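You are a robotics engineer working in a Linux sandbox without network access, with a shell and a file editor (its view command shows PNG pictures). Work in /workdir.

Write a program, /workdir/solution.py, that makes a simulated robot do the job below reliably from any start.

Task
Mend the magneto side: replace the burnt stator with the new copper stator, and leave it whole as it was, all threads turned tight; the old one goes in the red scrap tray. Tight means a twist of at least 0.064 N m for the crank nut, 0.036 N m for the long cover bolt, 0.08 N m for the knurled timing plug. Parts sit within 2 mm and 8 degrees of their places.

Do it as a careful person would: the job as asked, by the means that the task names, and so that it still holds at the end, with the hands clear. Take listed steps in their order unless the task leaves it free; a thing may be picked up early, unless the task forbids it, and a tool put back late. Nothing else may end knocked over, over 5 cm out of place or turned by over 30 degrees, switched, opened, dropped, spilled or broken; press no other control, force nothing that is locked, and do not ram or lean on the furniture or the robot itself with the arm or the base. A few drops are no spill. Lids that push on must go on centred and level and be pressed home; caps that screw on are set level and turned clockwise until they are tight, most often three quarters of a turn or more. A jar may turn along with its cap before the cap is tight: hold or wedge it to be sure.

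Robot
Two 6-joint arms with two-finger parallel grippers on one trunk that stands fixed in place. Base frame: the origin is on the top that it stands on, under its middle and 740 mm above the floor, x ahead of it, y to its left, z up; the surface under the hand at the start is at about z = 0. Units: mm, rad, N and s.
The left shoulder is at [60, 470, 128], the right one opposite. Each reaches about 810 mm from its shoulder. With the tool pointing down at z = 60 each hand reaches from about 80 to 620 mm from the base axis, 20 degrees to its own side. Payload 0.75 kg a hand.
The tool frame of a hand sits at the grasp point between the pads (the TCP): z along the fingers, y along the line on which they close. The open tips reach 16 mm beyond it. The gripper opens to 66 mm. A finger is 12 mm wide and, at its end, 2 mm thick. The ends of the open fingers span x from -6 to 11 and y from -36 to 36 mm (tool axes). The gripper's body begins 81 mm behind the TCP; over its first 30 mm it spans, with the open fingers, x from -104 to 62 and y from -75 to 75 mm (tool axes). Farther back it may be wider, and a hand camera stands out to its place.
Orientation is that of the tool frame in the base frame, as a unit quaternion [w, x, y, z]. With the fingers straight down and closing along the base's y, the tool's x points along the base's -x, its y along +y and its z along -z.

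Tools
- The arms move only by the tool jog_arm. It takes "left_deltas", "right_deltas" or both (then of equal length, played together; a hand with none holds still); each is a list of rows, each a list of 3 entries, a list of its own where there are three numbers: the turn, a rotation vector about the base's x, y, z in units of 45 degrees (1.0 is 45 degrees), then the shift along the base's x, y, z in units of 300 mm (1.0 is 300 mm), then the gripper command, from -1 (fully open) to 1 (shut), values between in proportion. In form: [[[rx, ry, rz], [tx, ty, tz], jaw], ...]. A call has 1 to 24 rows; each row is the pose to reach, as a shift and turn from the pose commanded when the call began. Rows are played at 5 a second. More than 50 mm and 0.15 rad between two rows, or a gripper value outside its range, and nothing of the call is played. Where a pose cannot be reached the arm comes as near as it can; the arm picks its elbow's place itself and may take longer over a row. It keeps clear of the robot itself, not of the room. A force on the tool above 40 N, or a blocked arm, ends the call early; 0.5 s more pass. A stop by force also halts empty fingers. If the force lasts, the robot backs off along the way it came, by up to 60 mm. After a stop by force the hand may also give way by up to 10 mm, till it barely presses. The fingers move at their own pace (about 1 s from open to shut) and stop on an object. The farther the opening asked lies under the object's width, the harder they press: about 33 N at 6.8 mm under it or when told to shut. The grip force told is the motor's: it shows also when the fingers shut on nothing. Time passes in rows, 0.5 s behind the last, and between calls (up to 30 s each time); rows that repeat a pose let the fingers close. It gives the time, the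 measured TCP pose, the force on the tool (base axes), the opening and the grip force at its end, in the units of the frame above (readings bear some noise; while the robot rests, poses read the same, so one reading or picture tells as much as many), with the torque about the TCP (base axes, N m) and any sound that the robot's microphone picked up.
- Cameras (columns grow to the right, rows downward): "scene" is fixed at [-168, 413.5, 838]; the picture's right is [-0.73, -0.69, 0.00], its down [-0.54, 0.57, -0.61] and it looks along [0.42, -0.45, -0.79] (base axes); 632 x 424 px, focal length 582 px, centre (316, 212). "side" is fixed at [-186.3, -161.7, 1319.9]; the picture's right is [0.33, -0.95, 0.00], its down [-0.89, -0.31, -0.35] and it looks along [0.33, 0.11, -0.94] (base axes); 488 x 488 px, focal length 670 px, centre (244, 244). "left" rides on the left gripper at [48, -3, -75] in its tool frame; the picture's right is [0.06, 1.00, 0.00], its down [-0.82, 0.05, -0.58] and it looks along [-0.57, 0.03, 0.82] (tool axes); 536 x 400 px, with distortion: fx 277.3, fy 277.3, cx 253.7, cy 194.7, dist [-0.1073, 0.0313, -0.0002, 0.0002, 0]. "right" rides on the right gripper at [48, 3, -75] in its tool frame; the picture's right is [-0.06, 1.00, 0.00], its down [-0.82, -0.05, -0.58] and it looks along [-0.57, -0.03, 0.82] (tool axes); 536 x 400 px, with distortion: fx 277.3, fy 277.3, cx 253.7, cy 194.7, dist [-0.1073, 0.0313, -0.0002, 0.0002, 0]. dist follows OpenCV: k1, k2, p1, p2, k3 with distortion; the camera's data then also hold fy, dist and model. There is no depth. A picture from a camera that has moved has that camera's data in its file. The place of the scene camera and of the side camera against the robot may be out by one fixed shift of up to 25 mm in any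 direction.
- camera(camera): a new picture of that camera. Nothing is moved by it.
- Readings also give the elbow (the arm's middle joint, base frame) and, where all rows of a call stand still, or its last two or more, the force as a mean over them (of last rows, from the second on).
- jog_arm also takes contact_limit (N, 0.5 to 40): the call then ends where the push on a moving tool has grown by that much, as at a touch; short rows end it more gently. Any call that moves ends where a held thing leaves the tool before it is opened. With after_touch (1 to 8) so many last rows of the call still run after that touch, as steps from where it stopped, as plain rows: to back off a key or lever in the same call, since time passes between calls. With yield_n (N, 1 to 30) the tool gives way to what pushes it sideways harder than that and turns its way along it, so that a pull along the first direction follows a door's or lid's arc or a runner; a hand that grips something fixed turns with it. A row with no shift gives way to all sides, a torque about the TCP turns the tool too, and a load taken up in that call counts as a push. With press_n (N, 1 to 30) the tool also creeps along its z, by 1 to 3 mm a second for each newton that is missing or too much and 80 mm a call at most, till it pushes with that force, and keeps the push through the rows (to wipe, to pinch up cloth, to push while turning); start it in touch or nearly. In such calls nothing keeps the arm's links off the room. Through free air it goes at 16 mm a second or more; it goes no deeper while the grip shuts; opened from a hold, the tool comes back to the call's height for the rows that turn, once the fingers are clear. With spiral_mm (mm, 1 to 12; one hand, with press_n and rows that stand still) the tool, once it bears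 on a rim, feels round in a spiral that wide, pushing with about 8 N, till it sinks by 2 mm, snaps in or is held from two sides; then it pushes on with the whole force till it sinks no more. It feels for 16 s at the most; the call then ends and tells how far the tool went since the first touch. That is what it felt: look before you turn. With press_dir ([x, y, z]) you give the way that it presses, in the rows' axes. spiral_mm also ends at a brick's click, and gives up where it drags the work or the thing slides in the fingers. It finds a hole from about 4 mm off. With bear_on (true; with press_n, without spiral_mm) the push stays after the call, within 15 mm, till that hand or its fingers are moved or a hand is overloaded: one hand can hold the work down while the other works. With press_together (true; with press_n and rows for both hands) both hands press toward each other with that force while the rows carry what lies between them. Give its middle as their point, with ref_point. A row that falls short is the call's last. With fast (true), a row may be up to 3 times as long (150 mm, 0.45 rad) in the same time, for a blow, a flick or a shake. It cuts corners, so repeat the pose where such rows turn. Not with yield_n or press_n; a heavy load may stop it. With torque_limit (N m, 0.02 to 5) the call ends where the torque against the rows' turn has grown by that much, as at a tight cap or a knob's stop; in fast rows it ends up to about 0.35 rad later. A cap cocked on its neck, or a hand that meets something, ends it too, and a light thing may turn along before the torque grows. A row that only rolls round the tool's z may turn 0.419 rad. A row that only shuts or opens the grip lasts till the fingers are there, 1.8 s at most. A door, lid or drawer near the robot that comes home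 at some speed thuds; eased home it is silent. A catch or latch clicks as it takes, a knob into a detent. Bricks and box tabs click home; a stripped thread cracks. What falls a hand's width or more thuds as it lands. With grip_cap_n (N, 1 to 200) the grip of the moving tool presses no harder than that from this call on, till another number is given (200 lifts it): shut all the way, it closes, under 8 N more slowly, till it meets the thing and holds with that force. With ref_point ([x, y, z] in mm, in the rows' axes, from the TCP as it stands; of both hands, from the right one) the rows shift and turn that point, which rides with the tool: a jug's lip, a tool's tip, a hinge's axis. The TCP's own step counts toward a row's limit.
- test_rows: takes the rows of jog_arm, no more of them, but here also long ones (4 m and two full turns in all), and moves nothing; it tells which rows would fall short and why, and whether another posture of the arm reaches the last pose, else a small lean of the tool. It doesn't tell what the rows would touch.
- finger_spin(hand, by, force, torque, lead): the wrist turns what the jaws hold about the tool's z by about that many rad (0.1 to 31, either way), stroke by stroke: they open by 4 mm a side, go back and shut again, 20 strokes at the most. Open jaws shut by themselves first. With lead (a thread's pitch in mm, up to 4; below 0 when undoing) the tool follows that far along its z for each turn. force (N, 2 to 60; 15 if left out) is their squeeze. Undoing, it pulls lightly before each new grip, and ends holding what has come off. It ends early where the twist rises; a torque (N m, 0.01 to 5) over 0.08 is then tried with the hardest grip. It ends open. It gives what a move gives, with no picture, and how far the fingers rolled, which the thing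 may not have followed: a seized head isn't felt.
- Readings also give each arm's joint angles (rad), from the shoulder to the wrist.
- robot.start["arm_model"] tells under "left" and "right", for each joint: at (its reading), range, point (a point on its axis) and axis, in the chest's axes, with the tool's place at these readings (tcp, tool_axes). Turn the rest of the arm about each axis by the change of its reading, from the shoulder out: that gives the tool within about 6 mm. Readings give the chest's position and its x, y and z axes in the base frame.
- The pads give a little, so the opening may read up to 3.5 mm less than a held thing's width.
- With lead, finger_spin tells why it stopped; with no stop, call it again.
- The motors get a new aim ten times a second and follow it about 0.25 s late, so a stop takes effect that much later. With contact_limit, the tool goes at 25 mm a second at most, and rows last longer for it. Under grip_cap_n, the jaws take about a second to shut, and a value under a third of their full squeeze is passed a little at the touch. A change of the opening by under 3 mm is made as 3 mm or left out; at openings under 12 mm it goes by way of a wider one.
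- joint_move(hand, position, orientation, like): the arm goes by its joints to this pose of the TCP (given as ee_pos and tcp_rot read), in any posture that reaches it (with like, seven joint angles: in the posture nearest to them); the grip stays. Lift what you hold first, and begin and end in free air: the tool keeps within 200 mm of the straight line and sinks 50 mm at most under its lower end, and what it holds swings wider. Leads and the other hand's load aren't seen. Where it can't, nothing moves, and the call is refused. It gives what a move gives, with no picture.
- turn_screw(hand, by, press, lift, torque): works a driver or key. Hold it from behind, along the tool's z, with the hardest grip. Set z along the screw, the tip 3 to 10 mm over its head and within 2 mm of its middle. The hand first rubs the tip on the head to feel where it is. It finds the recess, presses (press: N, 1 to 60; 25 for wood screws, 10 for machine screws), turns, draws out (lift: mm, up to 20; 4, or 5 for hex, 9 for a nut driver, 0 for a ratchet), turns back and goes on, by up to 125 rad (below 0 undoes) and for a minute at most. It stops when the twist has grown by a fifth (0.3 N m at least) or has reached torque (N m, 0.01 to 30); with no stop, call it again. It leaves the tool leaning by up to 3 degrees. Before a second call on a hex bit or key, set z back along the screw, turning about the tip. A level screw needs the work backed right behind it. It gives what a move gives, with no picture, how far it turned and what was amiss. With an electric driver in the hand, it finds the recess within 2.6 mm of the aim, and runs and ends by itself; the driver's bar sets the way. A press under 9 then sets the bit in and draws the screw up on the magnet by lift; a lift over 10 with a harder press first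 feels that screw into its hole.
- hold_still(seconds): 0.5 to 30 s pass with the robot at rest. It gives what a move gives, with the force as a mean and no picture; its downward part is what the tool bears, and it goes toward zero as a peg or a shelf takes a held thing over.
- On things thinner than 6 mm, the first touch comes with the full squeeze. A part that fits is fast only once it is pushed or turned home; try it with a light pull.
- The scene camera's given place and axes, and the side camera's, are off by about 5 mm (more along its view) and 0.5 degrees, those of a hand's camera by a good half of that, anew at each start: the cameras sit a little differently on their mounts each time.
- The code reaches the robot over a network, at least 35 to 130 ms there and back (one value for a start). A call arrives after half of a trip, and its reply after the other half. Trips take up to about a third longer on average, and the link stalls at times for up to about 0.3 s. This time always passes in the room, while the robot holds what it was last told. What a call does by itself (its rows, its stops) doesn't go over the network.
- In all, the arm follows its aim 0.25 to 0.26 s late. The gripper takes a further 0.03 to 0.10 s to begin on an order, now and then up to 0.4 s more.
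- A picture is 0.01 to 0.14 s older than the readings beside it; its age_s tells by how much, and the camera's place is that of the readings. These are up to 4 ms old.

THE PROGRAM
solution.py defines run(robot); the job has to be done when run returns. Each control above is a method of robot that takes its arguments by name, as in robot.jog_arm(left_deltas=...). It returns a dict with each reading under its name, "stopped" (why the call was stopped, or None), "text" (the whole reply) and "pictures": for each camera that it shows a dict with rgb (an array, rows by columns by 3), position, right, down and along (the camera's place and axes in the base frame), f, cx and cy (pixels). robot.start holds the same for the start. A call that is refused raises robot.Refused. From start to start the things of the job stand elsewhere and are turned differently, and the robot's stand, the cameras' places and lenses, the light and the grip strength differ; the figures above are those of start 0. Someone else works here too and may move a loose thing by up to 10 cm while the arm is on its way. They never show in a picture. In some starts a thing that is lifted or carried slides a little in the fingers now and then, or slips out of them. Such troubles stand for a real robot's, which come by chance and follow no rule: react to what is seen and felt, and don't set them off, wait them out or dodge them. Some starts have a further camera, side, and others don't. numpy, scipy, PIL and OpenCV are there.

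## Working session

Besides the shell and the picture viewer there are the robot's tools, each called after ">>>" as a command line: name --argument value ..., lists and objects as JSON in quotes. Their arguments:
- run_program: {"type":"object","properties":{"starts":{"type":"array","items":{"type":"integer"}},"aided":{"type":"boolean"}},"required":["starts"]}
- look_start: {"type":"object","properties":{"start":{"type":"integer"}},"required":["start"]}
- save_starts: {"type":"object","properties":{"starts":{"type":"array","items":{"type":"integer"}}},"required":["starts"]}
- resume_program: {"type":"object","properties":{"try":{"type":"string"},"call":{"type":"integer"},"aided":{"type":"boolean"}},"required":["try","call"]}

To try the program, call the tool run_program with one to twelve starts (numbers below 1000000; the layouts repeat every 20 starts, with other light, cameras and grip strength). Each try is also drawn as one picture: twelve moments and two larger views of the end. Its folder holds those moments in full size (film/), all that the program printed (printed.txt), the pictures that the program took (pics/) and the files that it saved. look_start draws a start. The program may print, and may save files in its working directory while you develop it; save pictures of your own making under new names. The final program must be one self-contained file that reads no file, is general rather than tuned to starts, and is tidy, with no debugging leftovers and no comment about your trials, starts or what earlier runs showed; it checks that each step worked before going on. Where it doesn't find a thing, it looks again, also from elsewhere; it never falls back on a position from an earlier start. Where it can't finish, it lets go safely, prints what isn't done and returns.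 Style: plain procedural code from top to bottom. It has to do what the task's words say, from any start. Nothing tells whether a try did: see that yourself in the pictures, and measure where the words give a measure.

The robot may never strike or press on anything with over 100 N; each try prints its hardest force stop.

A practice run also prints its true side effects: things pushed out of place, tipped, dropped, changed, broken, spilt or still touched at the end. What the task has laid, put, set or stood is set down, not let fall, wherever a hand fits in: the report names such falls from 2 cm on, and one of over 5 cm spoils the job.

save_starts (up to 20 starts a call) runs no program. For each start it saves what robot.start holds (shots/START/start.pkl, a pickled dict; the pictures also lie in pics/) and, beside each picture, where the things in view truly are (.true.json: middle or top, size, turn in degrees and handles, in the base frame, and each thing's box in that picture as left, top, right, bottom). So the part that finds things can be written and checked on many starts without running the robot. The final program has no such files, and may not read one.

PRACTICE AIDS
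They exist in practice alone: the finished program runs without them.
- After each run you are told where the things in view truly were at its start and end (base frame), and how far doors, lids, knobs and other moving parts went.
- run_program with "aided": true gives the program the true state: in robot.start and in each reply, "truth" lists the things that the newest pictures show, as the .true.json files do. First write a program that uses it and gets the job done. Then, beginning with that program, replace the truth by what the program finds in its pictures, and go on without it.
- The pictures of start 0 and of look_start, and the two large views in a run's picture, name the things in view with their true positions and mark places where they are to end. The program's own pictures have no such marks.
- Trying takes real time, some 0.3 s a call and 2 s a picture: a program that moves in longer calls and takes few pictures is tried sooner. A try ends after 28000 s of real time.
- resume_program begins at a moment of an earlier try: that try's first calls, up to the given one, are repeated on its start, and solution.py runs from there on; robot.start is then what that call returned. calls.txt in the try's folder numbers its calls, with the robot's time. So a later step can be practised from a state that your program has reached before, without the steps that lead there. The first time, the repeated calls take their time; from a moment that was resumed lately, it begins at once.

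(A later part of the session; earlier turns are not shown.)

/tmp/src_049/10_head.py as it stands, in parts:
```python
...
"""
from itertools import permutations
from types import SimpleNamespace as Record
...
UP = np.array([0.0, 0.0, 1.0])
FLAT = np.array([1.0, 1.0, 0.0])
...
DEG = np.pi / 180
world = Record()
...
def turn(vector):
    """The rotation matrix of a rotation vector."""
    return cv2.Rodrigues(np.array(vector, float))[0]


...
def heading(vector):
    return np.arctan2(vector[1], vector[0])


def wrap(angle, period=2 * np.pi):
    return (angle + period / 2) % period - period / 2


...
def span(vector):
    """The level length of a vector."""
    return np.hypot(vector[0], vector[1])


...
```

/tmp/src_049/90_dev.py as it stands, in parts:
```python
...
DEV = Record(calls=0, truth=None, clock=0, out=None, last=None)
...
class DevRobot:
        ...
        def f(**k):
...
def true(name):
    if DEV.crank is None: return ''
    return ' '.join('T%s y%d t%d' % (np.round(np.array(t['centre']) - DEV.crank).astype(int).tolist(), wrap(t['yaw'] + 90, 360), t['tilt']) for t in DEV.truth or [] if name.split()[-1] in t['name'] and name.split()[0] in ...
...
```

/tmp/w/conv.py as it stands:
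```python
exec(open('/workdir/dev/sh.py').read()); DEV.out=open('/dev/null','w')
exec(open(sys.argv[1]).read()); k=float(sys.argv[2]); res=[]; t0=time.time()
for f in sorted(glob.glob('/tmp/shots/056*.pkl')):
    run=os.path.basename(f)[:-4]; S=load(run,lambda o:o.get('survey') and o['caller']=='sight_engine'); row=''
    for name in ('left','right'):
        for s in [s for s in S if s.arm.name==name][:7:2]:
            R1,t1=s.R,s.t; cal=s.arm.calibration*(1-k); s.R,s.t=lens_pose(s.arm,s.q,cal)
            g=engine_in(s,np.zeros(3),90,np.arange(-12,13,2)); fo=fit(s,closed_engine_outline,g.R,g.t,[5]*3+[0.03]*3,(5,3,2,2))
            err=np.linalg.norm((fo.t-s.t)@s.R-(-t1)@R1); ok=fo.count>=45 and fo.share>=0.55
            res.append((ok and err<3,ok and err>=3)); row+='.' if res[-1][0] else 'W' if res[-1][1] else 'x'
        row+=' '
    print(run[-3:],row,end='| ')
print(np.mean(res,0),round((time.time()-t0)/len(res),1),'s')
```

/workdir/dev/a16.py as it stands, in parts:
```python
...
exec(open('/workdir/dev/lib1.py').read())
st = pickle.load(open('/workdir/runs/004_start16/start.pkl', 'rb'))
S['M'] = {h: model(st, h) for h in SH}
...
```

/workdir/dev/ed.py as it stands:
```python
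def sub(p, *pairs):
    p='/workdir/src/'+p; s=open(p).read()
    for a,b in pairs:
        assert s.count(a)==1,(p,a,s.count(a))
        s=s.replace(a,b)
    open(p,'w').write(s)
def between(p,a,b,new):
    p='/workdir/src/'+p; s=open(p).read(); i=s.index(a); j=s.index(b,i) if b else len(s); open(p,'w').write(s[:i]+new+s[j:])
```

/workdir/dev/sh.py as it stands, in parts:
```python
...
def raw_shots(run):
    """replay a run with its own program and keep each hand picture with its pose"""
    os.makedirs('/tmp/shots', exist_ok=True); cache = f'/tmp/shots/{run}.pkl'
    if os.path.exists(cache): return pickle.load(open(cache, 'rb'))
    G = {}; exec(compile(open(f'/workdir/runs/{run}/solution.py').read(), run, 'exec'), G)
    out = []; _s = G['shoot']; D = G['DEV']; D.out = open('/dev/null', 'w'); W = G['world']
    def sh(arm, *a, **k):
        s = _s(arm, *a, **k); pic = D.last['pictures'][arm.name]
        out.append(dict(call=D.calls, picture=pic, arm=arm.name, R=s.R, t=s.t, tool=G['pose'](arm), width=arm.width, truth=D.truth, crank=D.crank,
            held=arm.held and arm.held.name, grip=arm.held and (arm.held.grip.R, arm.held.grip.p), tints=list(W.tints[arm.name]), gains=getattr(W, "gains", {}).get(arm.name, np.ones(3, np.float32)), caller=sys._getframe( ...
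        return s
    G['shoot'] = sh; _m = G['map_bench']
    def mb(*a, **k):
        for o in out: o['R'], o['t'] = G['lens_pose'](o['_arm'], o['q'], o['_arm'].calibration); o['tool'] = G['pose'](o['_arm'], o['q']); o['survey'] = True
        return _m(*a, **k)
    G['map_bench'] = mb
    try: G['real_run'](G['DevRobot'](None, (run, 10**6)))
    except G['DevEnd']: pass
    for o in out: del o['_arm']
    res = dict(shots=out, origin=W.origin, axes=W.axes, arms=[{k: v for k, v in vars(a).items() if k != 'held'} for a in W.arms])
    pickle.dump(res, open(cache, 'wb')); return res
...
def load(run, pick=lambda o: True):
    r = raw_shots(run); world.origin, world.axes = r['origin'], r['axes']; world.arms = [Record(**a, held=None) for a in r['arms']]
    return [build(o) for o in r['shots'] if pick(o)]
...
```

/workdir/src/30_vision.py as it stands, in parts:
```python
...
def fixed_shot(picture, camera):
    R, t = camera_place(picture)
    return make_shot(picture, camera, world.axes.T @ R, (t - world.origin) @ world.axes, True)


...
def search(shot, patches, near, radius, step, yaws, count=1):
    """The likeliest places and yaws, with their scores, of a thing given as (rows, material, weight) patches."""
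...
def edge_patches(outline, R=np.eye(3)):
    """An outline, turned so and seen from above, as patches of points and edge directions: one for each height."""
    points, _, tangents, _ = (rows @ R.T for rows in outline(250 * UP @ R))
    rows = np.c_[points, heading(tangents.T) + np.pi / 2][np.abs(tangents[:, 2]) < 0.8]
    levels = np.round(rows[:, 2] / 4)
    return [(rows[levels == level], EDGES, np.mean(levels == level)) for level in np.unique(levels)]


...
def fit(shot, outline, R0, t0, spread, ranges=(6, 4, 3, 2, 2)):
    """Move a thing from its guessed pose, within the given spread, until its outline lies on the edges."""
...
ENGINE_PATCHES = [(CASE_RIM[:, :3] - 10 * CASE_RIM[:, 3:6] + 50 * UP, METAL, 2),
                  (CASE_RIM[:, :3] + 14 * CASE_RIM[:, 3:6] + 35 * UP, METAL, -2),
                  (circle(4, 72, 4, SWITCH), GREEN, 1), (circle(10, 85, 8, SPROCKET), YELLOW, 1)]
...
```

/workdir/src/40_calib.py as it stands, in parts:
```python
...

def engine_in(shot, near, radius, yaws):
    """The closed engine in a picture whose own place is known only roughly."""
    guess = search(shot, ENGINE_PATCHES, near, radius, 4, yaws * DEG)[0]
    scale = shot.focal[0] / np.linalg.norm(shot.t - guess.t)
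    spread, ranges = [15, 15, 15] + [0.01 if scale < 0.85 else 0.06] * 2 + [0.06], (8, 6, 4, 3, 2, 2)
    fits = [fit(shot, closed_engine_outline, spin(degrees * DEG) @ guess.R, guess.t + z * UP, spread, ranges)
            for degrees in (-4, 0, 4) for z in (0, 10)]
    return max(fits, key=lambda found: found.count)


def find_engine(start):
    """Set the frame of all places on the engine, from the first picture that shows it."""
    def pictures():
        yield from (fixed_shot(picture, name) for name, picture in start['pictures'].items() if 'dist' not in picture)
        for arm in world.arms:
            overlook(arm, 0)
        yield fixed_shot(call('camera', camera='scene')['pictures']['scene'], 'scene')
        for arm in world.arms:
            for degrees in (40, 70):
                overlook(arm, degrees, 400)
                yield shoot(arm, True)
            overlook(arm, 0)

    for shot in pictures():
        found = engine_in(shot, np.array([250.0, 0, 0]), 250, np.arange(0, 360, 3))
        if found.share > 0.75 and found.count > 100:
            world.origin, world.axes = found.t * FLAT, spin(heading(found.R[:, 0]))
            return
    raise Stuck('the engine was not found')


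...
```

```bash
cd /workdir; cp src/40_calib.py /tmp/w/40_old.py; python - <<'E'
exec(open('dev/ed.py').read())
between('40_calib.py','def engine_in(','def find_engine','''def engine_in(shot, near, radius, yaws):
    """The closed engine in a picture whose own place and lean are known only roughly."""
    edges = [(rows, material, 12 * weight) for rows, material, weight in edge_patches(closed_engine_outline)]
    guesses = search(shot, ENGINE_PATCHES + edges, near, radius, 3, yaws * DEG, 3)
    fits = []
    for about_x, about_y, guess in product((0, -4, 4), (0, -4, 4), guesses):
        scale = shot.focal[0] / np.linalg.norm(shot.t - guess.t)
        spread = [15, 15, 15] + [0.01 if scale < 0.85 else 0.06] * 2 + [0.06]
        R = turn(np.array([about_x, about_y, 0]) * spread[3] / 0.06 * DEG)
        fits.append(fit(shot, closed_engine_outline, R @ guess.R, guess.t + 60 * (UP - R[:, 2]), spread,
                        (8, 6, 4, 3, 2, 2)))
        if fits[-1].share > 0.85:
            break
    return max(fits, key=lambda found: (found.share > 0.85, found.count))


''')
sub('10_head.py',('from itertools import permutations','from itertools import permutations, product'))
E
cat > /tmp/w/fe.py <<'E'
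exec(open('/workdir/dev/sh.py').read()); DEV.out=open('/dev/null','w')
exec(open(sys.argv[1]).read()); import json
res=[]; t0=time.time()
for d in sorted(glob.glob('/workdir/shots/*'),key=lambda d:int(os.path.basename(d)))[int(sys.argv[2])::int(sys.argv[3])]:
    st=pickle.load(open(d+'/start.pkl','rb'))
    T=json.load(open(d+'/pics/000_scene.true.json'))['things']; c=[np.array(t['centre'])*FLAT for t in T if 'plug' in t['name']][0]
    for name,pic in st['pictures'].items():
        if 'dist' in pic: continue
        world.origin,world.axes,world.gains,world.tints=np.zeros(3),np.eye(3),{},{}
        s=fixed_shot(pic,name); t1=time.process_time(); f=engine_in(s,np.array([250.0,0,0]),250,np.arange(0,360,3)); dt=time.process_time()-t1
        ok=f.share>0.75 and f.count>100; err=span(f.t-c)
        res.append((name=='scene',ok,err,wrap(heading(f.R[:,0]))/DEG,f.share,f.count,dt))
        if not ok or err>40: print(os.path.basename(d),name,ok,round(err),round(res[-1][3],1),round(f.share,2),f.count,round(dt,1),flush=True)
res=np.array(res,float)
for k in (1,0):
    r=res[res[:,0]==k]; g=r[r[:,1]==1]; print('scene' if k else 'side',len(r),'ok',len(g),'err max',g[:,2].max(),'yaw',g[:,3].min(),g[:,3].max(),'share',g[:,4].min(),np.median(g[:,4]),'count',g[:,5].min(),'time',r[:,6].mean(),r[:,6].max())
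E
(timeout 550 python /tmp/w/fe.py /tmp/w/v0.py 0 2 > /tmp/w/fe0.txt 2>&1 &) ; timeout 550 python /tmp/w/fe.py /tmp/w/v0.py 1 2 | tail -20; sleep 5; tail -20 /tmp/w/fe0.txt
```

```text
scene 60 ok 60 err max 20.482220800015497 yaw -0.5750045837191912 0.6202735754455174 share 0.7661290322580645 0.9269327164064006 count 188.0 time 0.7117736267999997 1.7829630810000054
side 60 ok 60 err max 17.679933552317706 yaw -0.2986104775609028 0.4395634305064474 share 0.864963503649635 0.9400254517153614 count 237.0 time 0.6426646024333328 0.6936551259999959
scene 60 ok 60 err max 20.39746160662306 yaw -1.1372969781294926 0.7794314690248642 share 0.8024691358024691 0.9403322878697975 count 195.0 time 0.6830287569833331 1.6966940850000007
side 60 ok 60 err max 12.79302499356842 yaw -0.3858922326258883 0.5185815176331172 share 0.822742474916388 0.9366816834242427 count 214.0 time 0.6899112663333333 1.9992781780000044
```

```bash
cd /workdir; python - <<'E'
exec(open('dev/ed.py').read())
between('40_calib.py','def engine_in(','def find_engine','''def engine_in(shot, near, radius, yaws):
    """The closed engine in a picture whose own place and lean are known only roughly."""
    edges = [(rows, material, 12 * weight) for rows, material, weight in edge_patches(closed_engine_outline)]
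    guesses, fits = search(shot, ENGINE_PATCHES + edges, near, radius, 3, yaws * DEG, 3), []
    for about_x, about_y, guess in product((0, -4, 4), (0, -4, 4), guesses):
        scale = shot.focal[0] / np.linalg.norm(shot.t - guess.t)
        spread, ranges = [15, 15, 15] + [0.01 if scale < 0.85 else 0.06] * 2 + [0.06], (8, 6, 4, 3, 2, 2)
        R = turn([about_x * DEG, about_y * DEG, 0])
        fits.append(fit(shot, closed_engine_outline, R @ guess.R, guess.t + 60 * (UP - R[:, 2]), spread, ranges))
        if fits[-1].share > 0.85:
            return fits[-1]
    return max(fits, key=lambda found: found.count)


''')
E
(timeout 570 python /tmp/w/fe.py /tmp/w/v0.py 0 1 > /tmp/w/fe0.txt 2>&1 &) ; timeout 570 python /tmp/w/conv.py /tmp/w/v0.py 1.5 | tail -20; sleep 5; tail -20 /tmp/w/fe0.txt
```

```text
006 .... .... | 402 .... .... | 403 ..x. .... | 404 .... .... | 405 .... ...x | 409 .... .... | 410 .xxx .... | 411 .... .... | 412 .... .... | 414 .... .... | 415 .... .... | 418 .... .... | [0.95 0.  ] 0.5 s
```

```bash
cd /workdir; cat src/45_bench.py src/50_parts.py
```

```text
# ---------------------------------------------------------------- the bench, and ways across it

CELL, CELLS = 5, 150
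GRID = level_grid(np.zeros(2), CELLS, CELL, 0)
CRANK = np.zeros(3)
FIXED_POSTS = CASE_POSTS + OPEN_POSTS[1:] + [(*at, 6, 50, 70) for at in DOWELS]
WORK_AREA = (GRID[..., 0] < 410) & (np.abs(GRID[..., 1] + 40) < 620)
FROM_ENGINE = np.float32(np.maximum(beyond_case(GRID), 0))


def distance_from(mask):
    return cv2.distanceTransform((~mask).astype(np.uint8), cv2.DIST_L2, 5) * CELL


def around(middle):
    """The distance of each cell of the map from a place."""
    return span((GRID - middle).T).T


def off_way(point, end):
    """How far a point lies beside the straight way from the crank to an end. Either may be the whole map."""
    share = np.clip((point * end * FLAT).sum(-1) / ((end * end * FLAT).sum(-1) + 1), 0, 1)
    return span((point - share[..., None] * end).T).T


def on_map(values, points):
    return sample(values, points[..., 1::-1] / CELL + CELLS)


def map_bench(shots):
    """Map how far each place lies from any thing (room) and from tall things (headroom)."""
    tint, weight = 0, 1e-9
    for shot in shots:
        shot.R, shot.t = lens_pose(shot.arm, shot.q, shot.arm.calibration)
        pixels = project(shot, GRID)
        share = sample(shot.clear, pixels) * (shot.t[2] / np.linalg.norm(GRID - shot.t, axis=2)) ** 10
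        tint, weight = tint + sample(shot.tint, pixels) * share[..., None], weight + share
    red, blue = cv2.GaussianBlur(tint / weight[..., None], (0, 0), 1).transpose(2, 0, 1)
    grey = (blue + 0.25 * red > 0.06) & (red < 0.45) | (weight < 1e-3)
    bases = np.any([around(shoulder(arm)) < 110 for arm in world.arms], 0)
    ahead = (GRID - pole()) @ world.axes[0] > 40
    large = distance_from(~(grey & ahead & (FROM_ENGINE > 20))) > 45
    tall = (distance_from(large) < 46) | bases | (around(pole()) < POLE_RADIUS) | ~WORK_AREA
    world.stains, world.headroom = cv2.GaussianBlur(red, (0, 0), 4), distance_from(tall)
    world.room = distance_from(grey | (red - 0.5 * blue > 0.24) | (FROM_ENGINE < 10) | tall)


def crowding(p, R, part):
    """How much the hand is hemmed in at this pose by things other than the part: 0 when it is well clear."""
    points = np.vstack([finger_corners(p, R, part.opening), body_corners(p + 30 * R[:, 2], R)])
    z = points[:, 2]
    posts = [(*other.t[:2], radius, 0, other.t[2] + top) for other in other_parts(part)
             if other.placed or other.mounted for radius, top in other.tiers]
    gaps = [np.maximum(span((points - [x, y, 0]).T) - radius, z - top) for x, y, radius, _, top in posts + FIXED_POSTS]
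    gaps += [np.maximum(beyond_case(points), z - 45), np.maximum(np.abs(span(points.T) - 70) - 3, z - 60)]
    unknown = np.maximum(on_map(world.room, points), z - 55)
    return (ramp(np.min(gaps + [unknown], 0), 6, -6).sum() / 2 + 3 * ramp(np.array(gaps), 1, -3).sum()
            + 4 * ramp(on_map(world.headroom, points).min(), 30, 0))


def plan_spots(arm, parts, ways):
    """Places for these parts in turn: near the engine, with room for the hand and away from where others pass."""
    margin = np.minimum(world.headroom - 105, 480 - around(shoulder(arm)))
    long_way = 0.03 * around(CRANK) + 10 * ramp(off_way(world.tray, GRID), 150, 80)
    drawbacks = 20 * np.maximum(world.stains, 0) + 5 * ramp(world.room, 110, 40)
    plan = Record(arm=arm, spots=[], merit=-0.05 * reach(arm, CRANK))
    for part in parts:
        fits = np.minimum(margin, world.room - max(part.radius + 10, 40))
        merit = -drawbacks - long_way * part.care
        for other, spot in plan.spots:
            apart = max(other.radius + part.radius + 25, other.radius + 50, part.radius + 50)
            fits = np.minimum(fits, around(spot) - apart)
            merit -= 0.15 * other.top * ramp(off_way(spot, GRID), other.radius + 60, other.radius)
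            merit -= 8 * (abs(other.top - part.top) > 50) * ramp(around(spot), apart + 70, apart)
        for end in ways + [spot for _, spot in plan.spots]:
            merit -= 0.15 * part.top * ramp(off_way(GRID, end), part.radius + 60, part.radius)
        merit += np.minimum(fits, 15) + 2 * np.minimum(fits, 0)
        best = np.unravel_index(merit.argmax(), merit.shape)
        plan.spots.append((part, GRID[best]))
        plan.merit += merit[best] if fits[best] > -12 else -np.inf
    return plan


def choose_spots(parts, ways):
    """Settle which arm works at the crank and where it puts the parts that are to go back."""
    arms = [arm for arm in world.arms if reach(arm, CRANK) < 505 or arm is nearest_arm(CRANK)]
    plans = [plan_spots(arm, order, ways) for arm in arms for order in permutations(parts)]
    plan = max(plans, key=lambda plan: plan.merit)
    if plan.merit == -np.inf:
        raise Stuck('there is no room on the bench for the parts')
    world.arm = plan.arm
    for part, spot in plan.spots:
        part.spot = spot
    note('spots', plan.arm.name, plan.merit, *[f'{part.name} {spot[:2]}' for part, spot in plan.spots])


def detour(arm, start, end):
    """The places to pass between two places so as to keep away from tall things: none or one."""
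    def cost(*places):
        legs = [(on_map(world.headroom, np.linspace(a, b, 20)), span(b - a)) for a, b in zip(places, places[1:])]
        return sum(length * np.mean(1 + (np.maximum(125 - gaps, 0) / 15) ** 2) for gaps, length in legs)

    limit = max(reach(arm, start), reach(arm, end))
    vias = level_grid((start + end) / 2, 4, 40, end[2]).reshape(-1, 3)
    ways = [[]] + [[via] for via in vias if 200 < reach(arm, via) < limit]
    return min(ways, key=lambda way: cost(start, *way, end) + 60 * len(way))


def hang(part, R):
    """How far a part that is so turned reaches below its origin."""
    return part.radius * span(R[:, 2]) + part.top * max(-R[2, 2], 0)


def clear_height(part, R):
    """The height at which a tool that is so turned carries the part over all low things."""
    axes = R @ part.grip.R.T
    return 118 + max(part.overhang + hang(part, axes) + axes[2] @ part.grip.p, 16)


def travel(arm, p, R):
    """Rise above all low things, cross over to a pose and come down to it. Ends where something is in the way."""
    for other in world.arms:
        if other is not arm:
            park(other)
    here, axes = pose(arm)
    legs = [(p, R, 35)]
    if span(p - here) > 12:
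        z = max(clear_height(arm.held, axes), clear_height(arm.held, R)) if arm.held else 180
        start, above = (at * FLAT + max(z, at[2]) * UP for at in (here, p))
        rolled = readings_for(arm, p, R)[5]
        legs = ([(start, leaning(arm, start, axes), 25)] * int(here[2] < z - 3)
                + [(via, leaning(arm, via, upright(arm, via, rolled)), 35) for via in detour(arm, start, above)]
                + [(above, leaning(arm, above, R), 35)] * int(above[2] > p[2] + 10) + legs)
    for leg in legs:
        if glide(arm, *leg)['stopped']:
            break


def park(arm):
    if not arm.parked:
        p = shoulder(arm) + polar(240, 0, 320) @ world.axes
        here, axes = pose(arm)
        if here[2] < 170:
            glide(arm, here * FLAT + 180 * UP, leaning(arm, here * FLAT + 180 * UP, axes), 25)
        for via in detour(arm, pose(arm)[0], p) + [p]:
            glide(arm, via, leaning(arm, via, upright(arm, via)), 45)
        arm.parked = True


def look_at(arm, target, distance, angle, retreat):
    """A picture of a place from above. Where the hand has no room, it is taken from nearer to the retreat."""
    for share in np.linspace(0, 1, 9):
        for more in (0, 0.6, -0.6, 1.2, -1.2, 1.8, -1.8):
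            aim = target + (retreat - target) * share
            p, R = view_pose(arm, aim, distance, np.clip(angle + more, -ROLL_END, ROLL_END))
            fits = on_map(world.headroom, body_corners(p, R)).min() > 10 and clears_pole(p, R)
            if fits and reach(arm, p) > 190 and stretch(arm, p, R) < 590:
                travel(arm, p, R)
                return shoot(arm)
    return shoot(arm)


# ---------------------------------------------------------------- the parts

def grips(contact, pad, headings, leans=(0,)):
    """Tool poses in a part's frame that put a point of the pads on a point of the part."""
    axes = [spin((degrees - 90) * DEG) @ DOWN @ turn([0, lean * DEG, 0]) for degrees in headings for lean in leans]
    return [Record(R=R, p=np.array(contact) - R @ pad) for R in axes]


def attitudes(tilts, spins=(0,)):
    """Ways in which a fallen part may lie, but for the direction of its tilt."""
    return [turn([tilt * DEG, 0, 0]) @ spin(degrees * DEG) for tilt in tilts for degrees in spins]


def make_part(name, outline, **facts):
    """All that is kept about a part. Its frame has its origin under its middle; R and t give its present pose.

    seat: where it rests, not turned, on the engine. radius, top, tiers, overhang: its bulk. load: its weight in N.
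    yaws, falls: how it may stand and how it may lie. least_share: how much of its outline has to be seen.
    mark: the outline of what tells its pose from that half a turn on.
    grips, lean_weight: the ways to take it, and how much a leaning hand counts against one.
    care: how much a long way counts against a place to park it.
    opening, widths: the opening to come with and those that show a hold. pace: the step in which it is drawn off.
    """
    usual = dict(small=facts['radius'] < 20, tiers=[(facts['radius'], facts['top'])], overhang=0, load=0,
                 care=1.5, least_share=0.6, mark=None, lean_weight=150, pace=12, R=np.eye(3), t=facts['seat'],
                 mounted=True, placed=False, fallen=False, grip=None, failed=[])
    return Record(name=name, outline=outline, **{**usual, **facts})


def make_parts():
    """The loose bolts hang out below the cover. They and the nut leave a thread's mouth only under a slow pull."""
    any_way, sixths = range(0, 360, 15), range(30, 360, 60)
    stator = dict(seat=58.5 * UP, radius=40, top=15, load=1, yaws=np.arange(0, 120, 5) * DEG,
                  falls=attitudes((10, 24), range(0, 60, 10)), least_share=0.45, mark=lugs_outline,
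                  grips=[grip for lug in (60, 180, 300)
                         for grip in grips(polar(2.7, lug, 9), (3, 0, 11.5), (lug, lug + 180), (-10, -5, 0, 5, 10))],
                  lean_weight=20, opening=66, widths=(53, 60))
    return Record(
        cover=make_part('cover', cover_outline, seat=60 * UP, radius=90, top=79, overhang=10, load=4, care=0.5,
                        yaws=[0.0], falls=attitudes((6, 14, 22)), mark=loose_heads_outline,
                        grips=grips(75 * UP, (2, 0, 10), any_way), opening=46, widths=(26, 31.5), pace=0.6),
        nut=make_part('crank nut', nut_outline, seat=104.2 * UP, radius=11, top=11,
                      yaws=np.arange(0, 60, 10) * DEG, falls=attitudes((10, 97), (0, 30)) + attitudes([172]),
                      grips=grips(7 * UP, (2, 0, 11.5), sixths, (-12, 0, 12)), opening=32, widths=(15, 19.5), pace=0.6),
        washer=make_part('washer', washer_outline, seat=94 * UP, radius=13, top=3,
                         yaws=[0.0], falls=attitudes((5, 27)), least_share=0.45,
                         grips=[grip for lean in (-27, -10, 0, 10, 27)
                                for grip in grips(1.5 * UP, (3 - lean / 9, 0, 15), any_way, [lean])],
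                         lean_weight=30, opening=36, widths=(20.5, 25)),
        flywheel=make_part('flywheel', flywheel_outline, seat=56 * UP, radius=50, top=38, tiers=[(50, 21), (14, 38)],
                           load=3, care=1, yaws=np.arange(0, 360, 10) * DEG, falls=attitudes((8, 20, 34, 50)),
                           grips=grips(33 * UP, (3, 0, 12), sixths, (-12, 0, 12)), opening=44, widths=(26.5, 31)),
        burnt=make_part('burnt stator', stator_outline, **stator),
        copper=make_part('copper stator', stator_outline, mounted=False, **stator))


def poles(degrees):
    """Points on the windings of these poles of a stator, spread so that no glint covers them all."""
    return np.array([spin(bearing * DEG) @ [x, y, 12] for x in (27, 32) for y in (-4, 0, 4) for bearing in degrees])


COPPER_PATCHES = [(poles((30, 150, 210, 270, 330)), COPPER, 6), (poles((90,)), COPPER, -1),
                  (circle(8, 0, 6), BENCH, 1), (circle(48, 6, 12), BENCH, 1)]
RIB_POINTS = np.array([[[way * x, y * np.sqrt(59 ** 2 - x ** 2), 56.5] for y in np.linspace(-1, 1, 41)]
                       for way in (-1, 1) for x in np.r_[31:40:0.25, 45:54:0.25]])


def along_ribs(shot, R, t, within, step):
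    """The cover's axes, turned by up to so many degrees until they run along the ribs on its top."""
    def sharpness(axes):
        a, b = (project(shot, (RIB_POINTS + [x, 0, 0]) @ axes.T + t) for x in (-0.25, 0.25))
        slope = sample(shot.channels[..., 0], b) - sample(shot.channels[..., 0], a)
        return (np.mean(np.clip(slope, -0.03, 0.03) * (sample(shot.clear, a) > 0.99), 1) ** 2).sum()

    return max((R @ spin(degrees * DEG) for degrees in np.arange(-within, within, step)), key=sharpness)


def coppery(shot, R, t):
    """How much a stator at this pose looks like the new one, which has copper on all poles but a white one."""
    copper, white = (sample(shot.materials[..., COPPER], project(shot, points @ R.T + t)).mean()
                     for points, _, _ in COPPER_PATCHES[:2])
    return copper - white / 2


def fit_outline(shot, part, R, t, spread, ranges=(6, 4, 3, 2, 2)):
    """Where a part has fallen, it may as well be brighter as darker than what lies round it."""
    def outline(eye):
        *shape, contrast = part.outline(eye)
        return *shape, contrast * (not part.fallen)

    return fit(shot, outline, R, t, spread, ranges)


def fit_part(shot, part, R, t, spread, ranges=(6, 4, 3, 2, 2)):
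    """The part's pose near a guess, and whether the picture bears it out."""
    found = fit_outline(shot, part, R, t, spread, ranges)
    if part.name == 'cover':
        found.R = along_ribs(shot, turn(np.cross(R[:, 2], found.R[:, 2])) @ R, found.t, 4, 0.1)
    found.good = found.share > part.least_share and found.whole > 0.35
    return found


def leeway(part, shift):
    """The spread for fitting a loose part: one that stands on the bench has a known height and no tilt."""
    if part.fallen:
        return [shift, shift, 1.5 if part.small else shift] + [0.02 * shift] * 3
    return [shift, shift, 0.4 * shift, 1e-3, 1e-3, 0.025 * shift]


def examine(shot, part, guess):
    """Fit a part where the search has put it, and settle which way round it lies."""
    spread = leeway(part, 5)
    found = fit_outline(shot, part, guess.R, guess.t, spread)
    R, t = turn(np.cross(guess.R[:, 2], found.R[:, 2])) @ guess.R, found.t
    if part.name == 'cover':
        R = along_ribs(shot, R, t, 90, 1)
    elif not part.small:
        R = max((found.R @ spin(yaw) for yaw in part.yaws),
                key=lambda R: fit_outline(shot, part, R, t, spread, (3, 2)).count)
    if part.mark:
        R = max(R, R @ spin(np.pi), key=lambda R: search(shot, edge_patches(part.mark, R), t, 3, 1, [0])[0].score)
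< truncated lines 284-346 >
...nexplained, axis=2), 0.1) * cv2.erode(then * now, None, iterations=3)
        change = np.maximum(change, cv2.GaussianBlur(difference, (0, 0), 3))
    change *= ramp(off_way(grid, part.spot), 240, 40) * ramp(on_map(world.headroom, grid), 30, 60)
    for _ in range(4):
        i, j = np.unravel_index(change.argmax(), change.shape)
        note(' change', grid[i, j], round(float(change[i, j]), 3), true(part.name))
        if change[i, j] > 0.01:
            yield grid[i, j]
        cv2.circle(change, (int(j), int(i)), 14, 0, -1)


def sightings(arm, part):
    """What one look after another shows of a loose part: where it was last, where it may have fallen, round about."""
    last, distance = part.t * FLAT, 240 if part.small else 270
    views = [(last, distance, 0), (last, distance + 60, 1.8), (last, distance + 60, -1.8)]
    views += [(last + offset, distance + 60, 0) for offset in circle(170, 0, 6)]
    for count, (target, distance, angle) in enumerate(views):
        shot = look_at(arm, target + 60 * UP * (beyond_case(target) < 30), distance, angle, part.spot)
        places = [(target, 260), (world.tray + 4 * UP, 50)]
        yield spot_part(shot, part, places, False)
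        if not part.small:
            places += [(np.array([0, -40, z]), 140) for z in (50.5, 66)] + [(world.tray + 18 * UP, 70)]
            yield spot_part(shot, part, places, True)
        elif count == 2:
            leads = ((place, 14) for place in changes(part)) if world.parts.flywheel.mounted else [(50.5 * UP, 62)]
            for place, radius in leads:
                for angle in (0, 1.8, -1.8):
                    yield spot_part(look_at(arm, place, 200, angle, part.spot), part, [(place, radius)], True)


def find(arm, part):
    """Look for a loose part and keep its pose. Whether it was found."""
    jaws(arm, 66)
    for found in sightings(arm, part):
        if found:
            part.R, part.t = found.R, found.t
            note('found', part.name, part.t, round(heading(part.R[:, 0]) / DEG, 1), 't', round(np.arccos(min(1, found.R[2, 2])) / DEG), true(part.name))
            return True
    part.fallen = False
    return False


def is_seated(arm, part):
    """Whether a picture from where the hand stands shows the part in its place on the engine."""
    found = fit_part(shoot(arm), part, np.eye(3), part.seat, [2, 2, 2, 0.02, 0.02, 0.05])
    note(' lies', part.name, found.t - part.seat, turn_vector(found.R) / DEG, round(found.share, 2), round(found.whole, 2), true(part.name))
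    return found.good and np.linalg.norm(found.t - part.seat) < 2.2 and np.linalg.norm(turn_vector(found.R)) < 6 * DEG


# ---------------------------------------------------------------- picking up and setting down

# How far the hand can lean either way about its closing line with the fingertips on the bench, in degrees.
FULL_LEANS = (-45, 32)


def tool_at(grip, R, t, height=0.0):
    """The tool pose that goes with this grip when the part has this pose, raised by a height."""
    return t + R @ grip.p + height * UP, R @ grip.R


def awkwardness(arm, part, p, R):
    """How badly a tool pose suits the wrist's range, the arm's reach and the surroundings."""
    try:
        *_, pitch, rolled = readings_for(arm, p, R)
    except Stuck:
        return 100
    wrist = 0.05 * rolled ** 2 + 20 * ramp(abs(rolled), 2.6, 3.0) + 20 * ramp(abs(pitch - 1.25), 0.8, 1.0)
    elbow = 6 * ramp(stretch(arm, p + 50 * UP, R), 555, 605)
    return wrist + elbow + crowding(p, R, part) + 10 * (not clears_pole(p, R))


def choose_grip(arm, part, places):
    """The grip that is least awkward at all these places, leans least and is unlike those that have just failed."""
    def cost(grip):
        failures = sum(ramp(np.linalg.norm(turn_vector(R.T @ part.R @ grip.R)), 0.7, 0) for R in part.failed)
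        return (sum(awkwardness(arm, part, *tool_at(grip, *place)) for place in places)
                + lean_weight * (1 + grip.R[2, 2]) + 3 * np.tanh(failures))

    lean_weight = (3 if part.fallen else part.lean_weight) / (1 + len(part.failed) ** 2)
    return min(righting_grips(part) if tumbled(part) else part.grips, key=cost)


def tumbled(part):
    return part.name == 'crank nut' and part.R[2, 2] < 0.7


def righting_grips(nut):
    """Grips on the flange of a tumbled nut. They lean, if there is room, against the turn that will right it."""
    hinges = np.arange(0, 360, 30) if nut.R[2, 2] < -0.85 else np.array([heading(nut.R[:, 2]) / DEG - 90])
    return [Record(R=nut.R.T @ grip.R, p=grip.p @ nut.R) for turned, lean in zip((0, 180), FULL_LEANS)
            for grip in grips(3 * nut.R[:, 2], (3, 0, 10), hinges + turned, (0, lean / 2, lean))]


def shut_on(arm, part, grip):
    """Shut the fingers. Whether the opening then shows that they hold the part."""
    jaws(arm, 0, grip_cap_n=200)
    note('shut', part.name, arm.width, pose(arm)[0], true(part.name))
    if not part.widths[0] < arm.width < part.widths[1] + 3 * tumbled(part):
        return False
    arm.held, arm.load, part.grip, part.placed, part.failed = part, part.load, grip, False, []
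    return True


def release(arm, width):
    """Take the load off the arm and open the fingers. The part's place is kept for the next look."""
    part, arm.held, arm.load = arm.held, None, 0.0
    if part:
        p, R = pose(arm)
        axes = R @ part.grip.R.T
        part.R, part.t, part.fallen = spin(heading(axes[:, 0])), p - axes @ part.grip.p, False
        swing(arm, arm.q)
    jaws(arm, width)


def grip_mounted(arm, part, goal):
    """Grip a part in its place on the engine. A wrong opening tells whether the fingers were too high or low."""
    part.R, part.t, height = np.eye(3), part.seat, 0.0
    grip = choose_grip(arm, part, [(part.R, part.t), goal])
    for attempt in range(5):
        if attempt % 2 == 0:
            jaws(arm, 66)
            travel(arm, *tool_at(grip, part.R, part.t, 45))
            sight_engine(arm)
        jaws(arm, part.opening)
        go(arm, *tool_at(grip, part.R, part.t, 15), within=1.0, height_within=2.0)
        go(arm, *tool_at(grip, part.R, part.t, height), height_within=0.7)
        if shut_on(arm, part, grip):
            return
        height += 0.9 if arm.width > part.widths[0] else -0.9
        jaws(arm, part.opening)
    rise(arm, 40)
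    part.mounted = False


def grip_loose(arm, part, goal):
    """Grip a part that has been found, looking again on the way in, in case it has been moved."""
    def before(distance):
        p, R = tool_at(grip, part.R, part.t)
        return p - distance * R[:, 2], R

    grip = choose_grip(arm, part, [(part.R, part.t)] + [goal] * (not part.fallen))
    note(' grip', np.round(part.R @ grip.R[:, 2], 2), round(heading(part.R @ grip.R[:, 1]) / DEG), round(awkwardness(arm, part, *before(0)), 1))
    if part.fallen and awkwardness(arm, part, *before(0)) > 9:
        raise Stuck(f'the {part.name} has fallen where the hand cannot get at it')
    travel(arm, *before(50))
    for distance in (50, 15):
        shot = beside_case(shoot(arm), part, part.t)
        found = fit_part(shot, part, part.R, part.t, leeway(part, 3), (8, 5, 3, 2, 2))
        note(' again', found.t - part.t, round(heading(found.R[:, 0]) / DEG, 1), 't', round(np.arccos(min(1, found.R[2, 2])) / DEG), round(found.share, 2), round(found.whole, 2))
        if not found.good:
            break
        part.R, part.t = found.R, found.t
        if distance == 50:
            jaws(arm, part.opening)
            if not go(arm, *before(15), within=1.0, height_within=2.0):
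                break
    else:
        if tumbled(part) or (part.name == 'washer' and span(part.t) > 5):
            there = go(arm, *before(4), height_within=1.5) and lower(arm, *before(0), 4) < 5
        else:
            there = go(arm, *before(0), height_within=0.8)
        if there and shut_on(arm, part, grip):
            return
        jaws(arm, part.opening)
    part.failed.append(part.R @ grip.R)
    glide(arm, *before(50))


def check_hold(arm, supported):
    """Measure in a picture how the part sits in the fingers. Gives how far its rim has moved since the last time."""
    part, (p, R), shot = arm.held, pose(arm), shoot(arm)
    shot.R, shot.t = R.T @ shot.R, (shot.t - p) @ R
    axes, middle = part.grip.R.T, -part.grip.p @ part.grip.R
    tilt = 1e-3 if supported or part.small else 0.04
    spread = [2, 1.5, 0.2 if supported else 1.5, tilt / 4, tilt, 1e-3 if part.name in ('cover', 'washer') else 0.04]
    found = fit_part(shot, part, axes, middle, spread, (8, 6, 4, 3, 2, 2))
    change = np.linalg.norm(found.t - middle) + part.radius * np.linalg.norm(turn_vector(found.R @ axes.T))
    note(' hold', part.name, found.t - middle, turn_vector(found.R @ axes.T) / DEG, round(found.share, 2), round(found.whole, 2), true(part.name))
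    if found.share < part.least_share:
        return np.inf
    part.grip = Record(R=found.R.T, p=-found.t @ found.R)
    return change


def lift_off(arm):
    """Draw the held part straight up until it is clear of the crank."""
    part, (p, R) = arm.held, pose(arm)
    clear = clear_height(part, R)
    for z in (p[2] + 16, p[2] + 30, clear, clear):
        height = pose(arm)[0][2]
        if height < clear - 3:
            glide(arm, p * FLAT + min(z, clear) * UP, R, part.pace if height < p[2] + 13 else 12)
    note('lifted', part.name, pose(arm)[0], true(part.name))
    if pose(arm)[0][2] < clear - 8:
        raise Stuck(f'the {part.name} does not come off')
    part.mounted = False


def draw_back(arm):
    """Move back along the fingers, which also frees a part that lies under the edge of the case."""
    p, R = pose(arm)
    glide(arm, p - 45 * R[:, 2], R, 15)


def set_down(arm, place, R=np.eye(3)):
    """Lower the held part until the bench bears it, and let go."""
    part = arm.held
    travel(arm, *tool_at(part.grip, R, place, 14))
    height = lower(arm, *tool_at(part.grip, R, place), 14)
    note('down', part.name, round(height, 1), true(part.name))
    if height > 12:
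        rise(arm, 20)
        raise Stuck(f'the {part.name} meets something where it is to be set down')
    release(arm, part.opening)
    part.placed = True
    rise(arm, 30)


def turn_over(arm, nut):
    """Set a tumbled nut down turned as far toward upright as the hand can lean."""
    axes = max((DOWN @ turn([0, lean * DEG, 0]) @ nut.grip.R.T for lean in FULL_LEANS), key=lambda R: R[2, 2])
    place = nut.spot + hang(nut, axes) * UP
    set_down(arm, place, min((spin(degrees * DEG) @ axes for degrees in range(0, 360, 15)),
                             key=lambda R: awkwardness(arm, nut, *tool_at(nut.grip, R, place))))


def pick_up(arm, part, goal):
    """One try at gripping a part, wherever it is. False if it is out of sight or reach."""
    if part.mounted:
        grip_mounted(arm, part, goal)
        return True
    if not find(arm, part):
        return False
    if part.small and world.parts.flywheel.mounted and span(part.t) < 67 and part.t[2] < 75:
        return False
    if part.name == 'cover' and np.linalg.norm(part.t - part.seat) < 3:
        # It has dropped back, and its bolts may have caught in their threads.
        undo_bolts(BOLT.length - 1)
        part.mounted = True
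        return True
    grip_loose(arm, part, goal)
    if arm.held:
        check_hold(arm, not part.fallen)
    return True


def dig_out(part, put_back):
    """Get at a small part that may have fallen into the gap round the flywheel."""
    parts, part.t, part.placed = world.parts, CRANK, False
    above = [(each, put_on) for each, put_on in ((parts.washer, refit_washer), (parts.flywheel, refit_flywheel))
             if each.mounted]
    for each, _ in above:
        put_aside(each)
    put_aside(part)
    for _, put_on in reversed(above if put_back else []):
        put_on()


def handle(arm, part, goal, deliver):
    """Pick a part up and deliver it to a goal (R, t). If it is missed or slips out, look for it and begin again."""
    to_crank, felt_for = span(goal[1]) < 20, False
    for _ in range(12):
        try:
            if arm.held or pick_up(arm, part, goal):
                if not arm.held:
                    continue
                if span(part.t) < 20:
                    lift_off(arm)
                else:
                    draw_back(arm)
                if tumbled(part):
                    turn_over(arm, part)
                elif to_crank and (part.t[2] > 10 or part.R[2, 2] < 0.99):
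                    # Only a part that stood on the bench is held truly enough to go over the crank.
                    set_down(arm, part.spot)
                else:
                    return deliver()
            elif span(part.t) < 20 and not part.small and not felt_for:
                part.mounted = felt_for = True
            elif part.small and world.parts.flywheel.mounted:
                dig_out(part, to_crank)
            else:
                raise Stuck(f'the {part.name} was not found')
        except Lost as trouble:
            note('LOST', trouble, pose(arm)[0], true(part.name))
            print(f'Trying again, because {trouble}.')
            release(arm, 66)
            # A small part on the crank is hard to see, but easy to feel.
            part.mounted = part.small and span(part.t) < 80
            rise(arm, 20)
    raise Stuck(f'the {part.name} could not be moved')


def put_aside(part):
    if not part.placed:
        handle(world.arm, part, (np.eye(3), part.spot), lambda: set_down(world.arm, part.spot))


def thread_on(arm, part, guided, rest, slack, axes=np.eye(3)):
    """Lower the held part over the crank, from the height at which it is guided to that at which it rests."""
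    travel(arm, *tool_at(part.grip, axes, part.seat, 118 + part.overhang - part.seat[2]))
    for attempt, offset in enumerate([np.zeros(3)] * 2 + list(circle(1.2, 0, 4))):
        if not part.small and check_hold(arm, False) > (5 if part.name == 'cover' else 9):
            break
        turned = spin((0, 0, 3, -3, 6, -6)[attempt] * DEG * (part.name == 'flywheel')) @ axes
        go(arm, *tool_at(part.grip, turned, part.seat + offset, guided + 8), within=1.2, height_within=3.0)
        go(arm, *tool_at(part.grip, turned, part.seat + offset, guided), within=0.6, height_within=2.5)
        note(' over', part.name, pose(arm)[0], true(part.name))
        p, R = tool_at(part.grip, turned, part.seat + offset, rest)
        # The cover has to follow its bolts as they drop into their holes, or they rock it.
        height = plunge(arm, p, R) if part.name == 'cover' else lower(arm, p, R, 10)
        note(' rests', part.name, round(height, 1), pose(arm)[0], true(part.name))
        if height < slack:
            return
        glide(arm, *tool_at(part.grip, axes, part.seat, guided + 8), part.pace)
    lift_off(arm)
    set_down(arm, part.spot)
    raise Lost(f'the {part.name} does not go into its place as it is held')
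```

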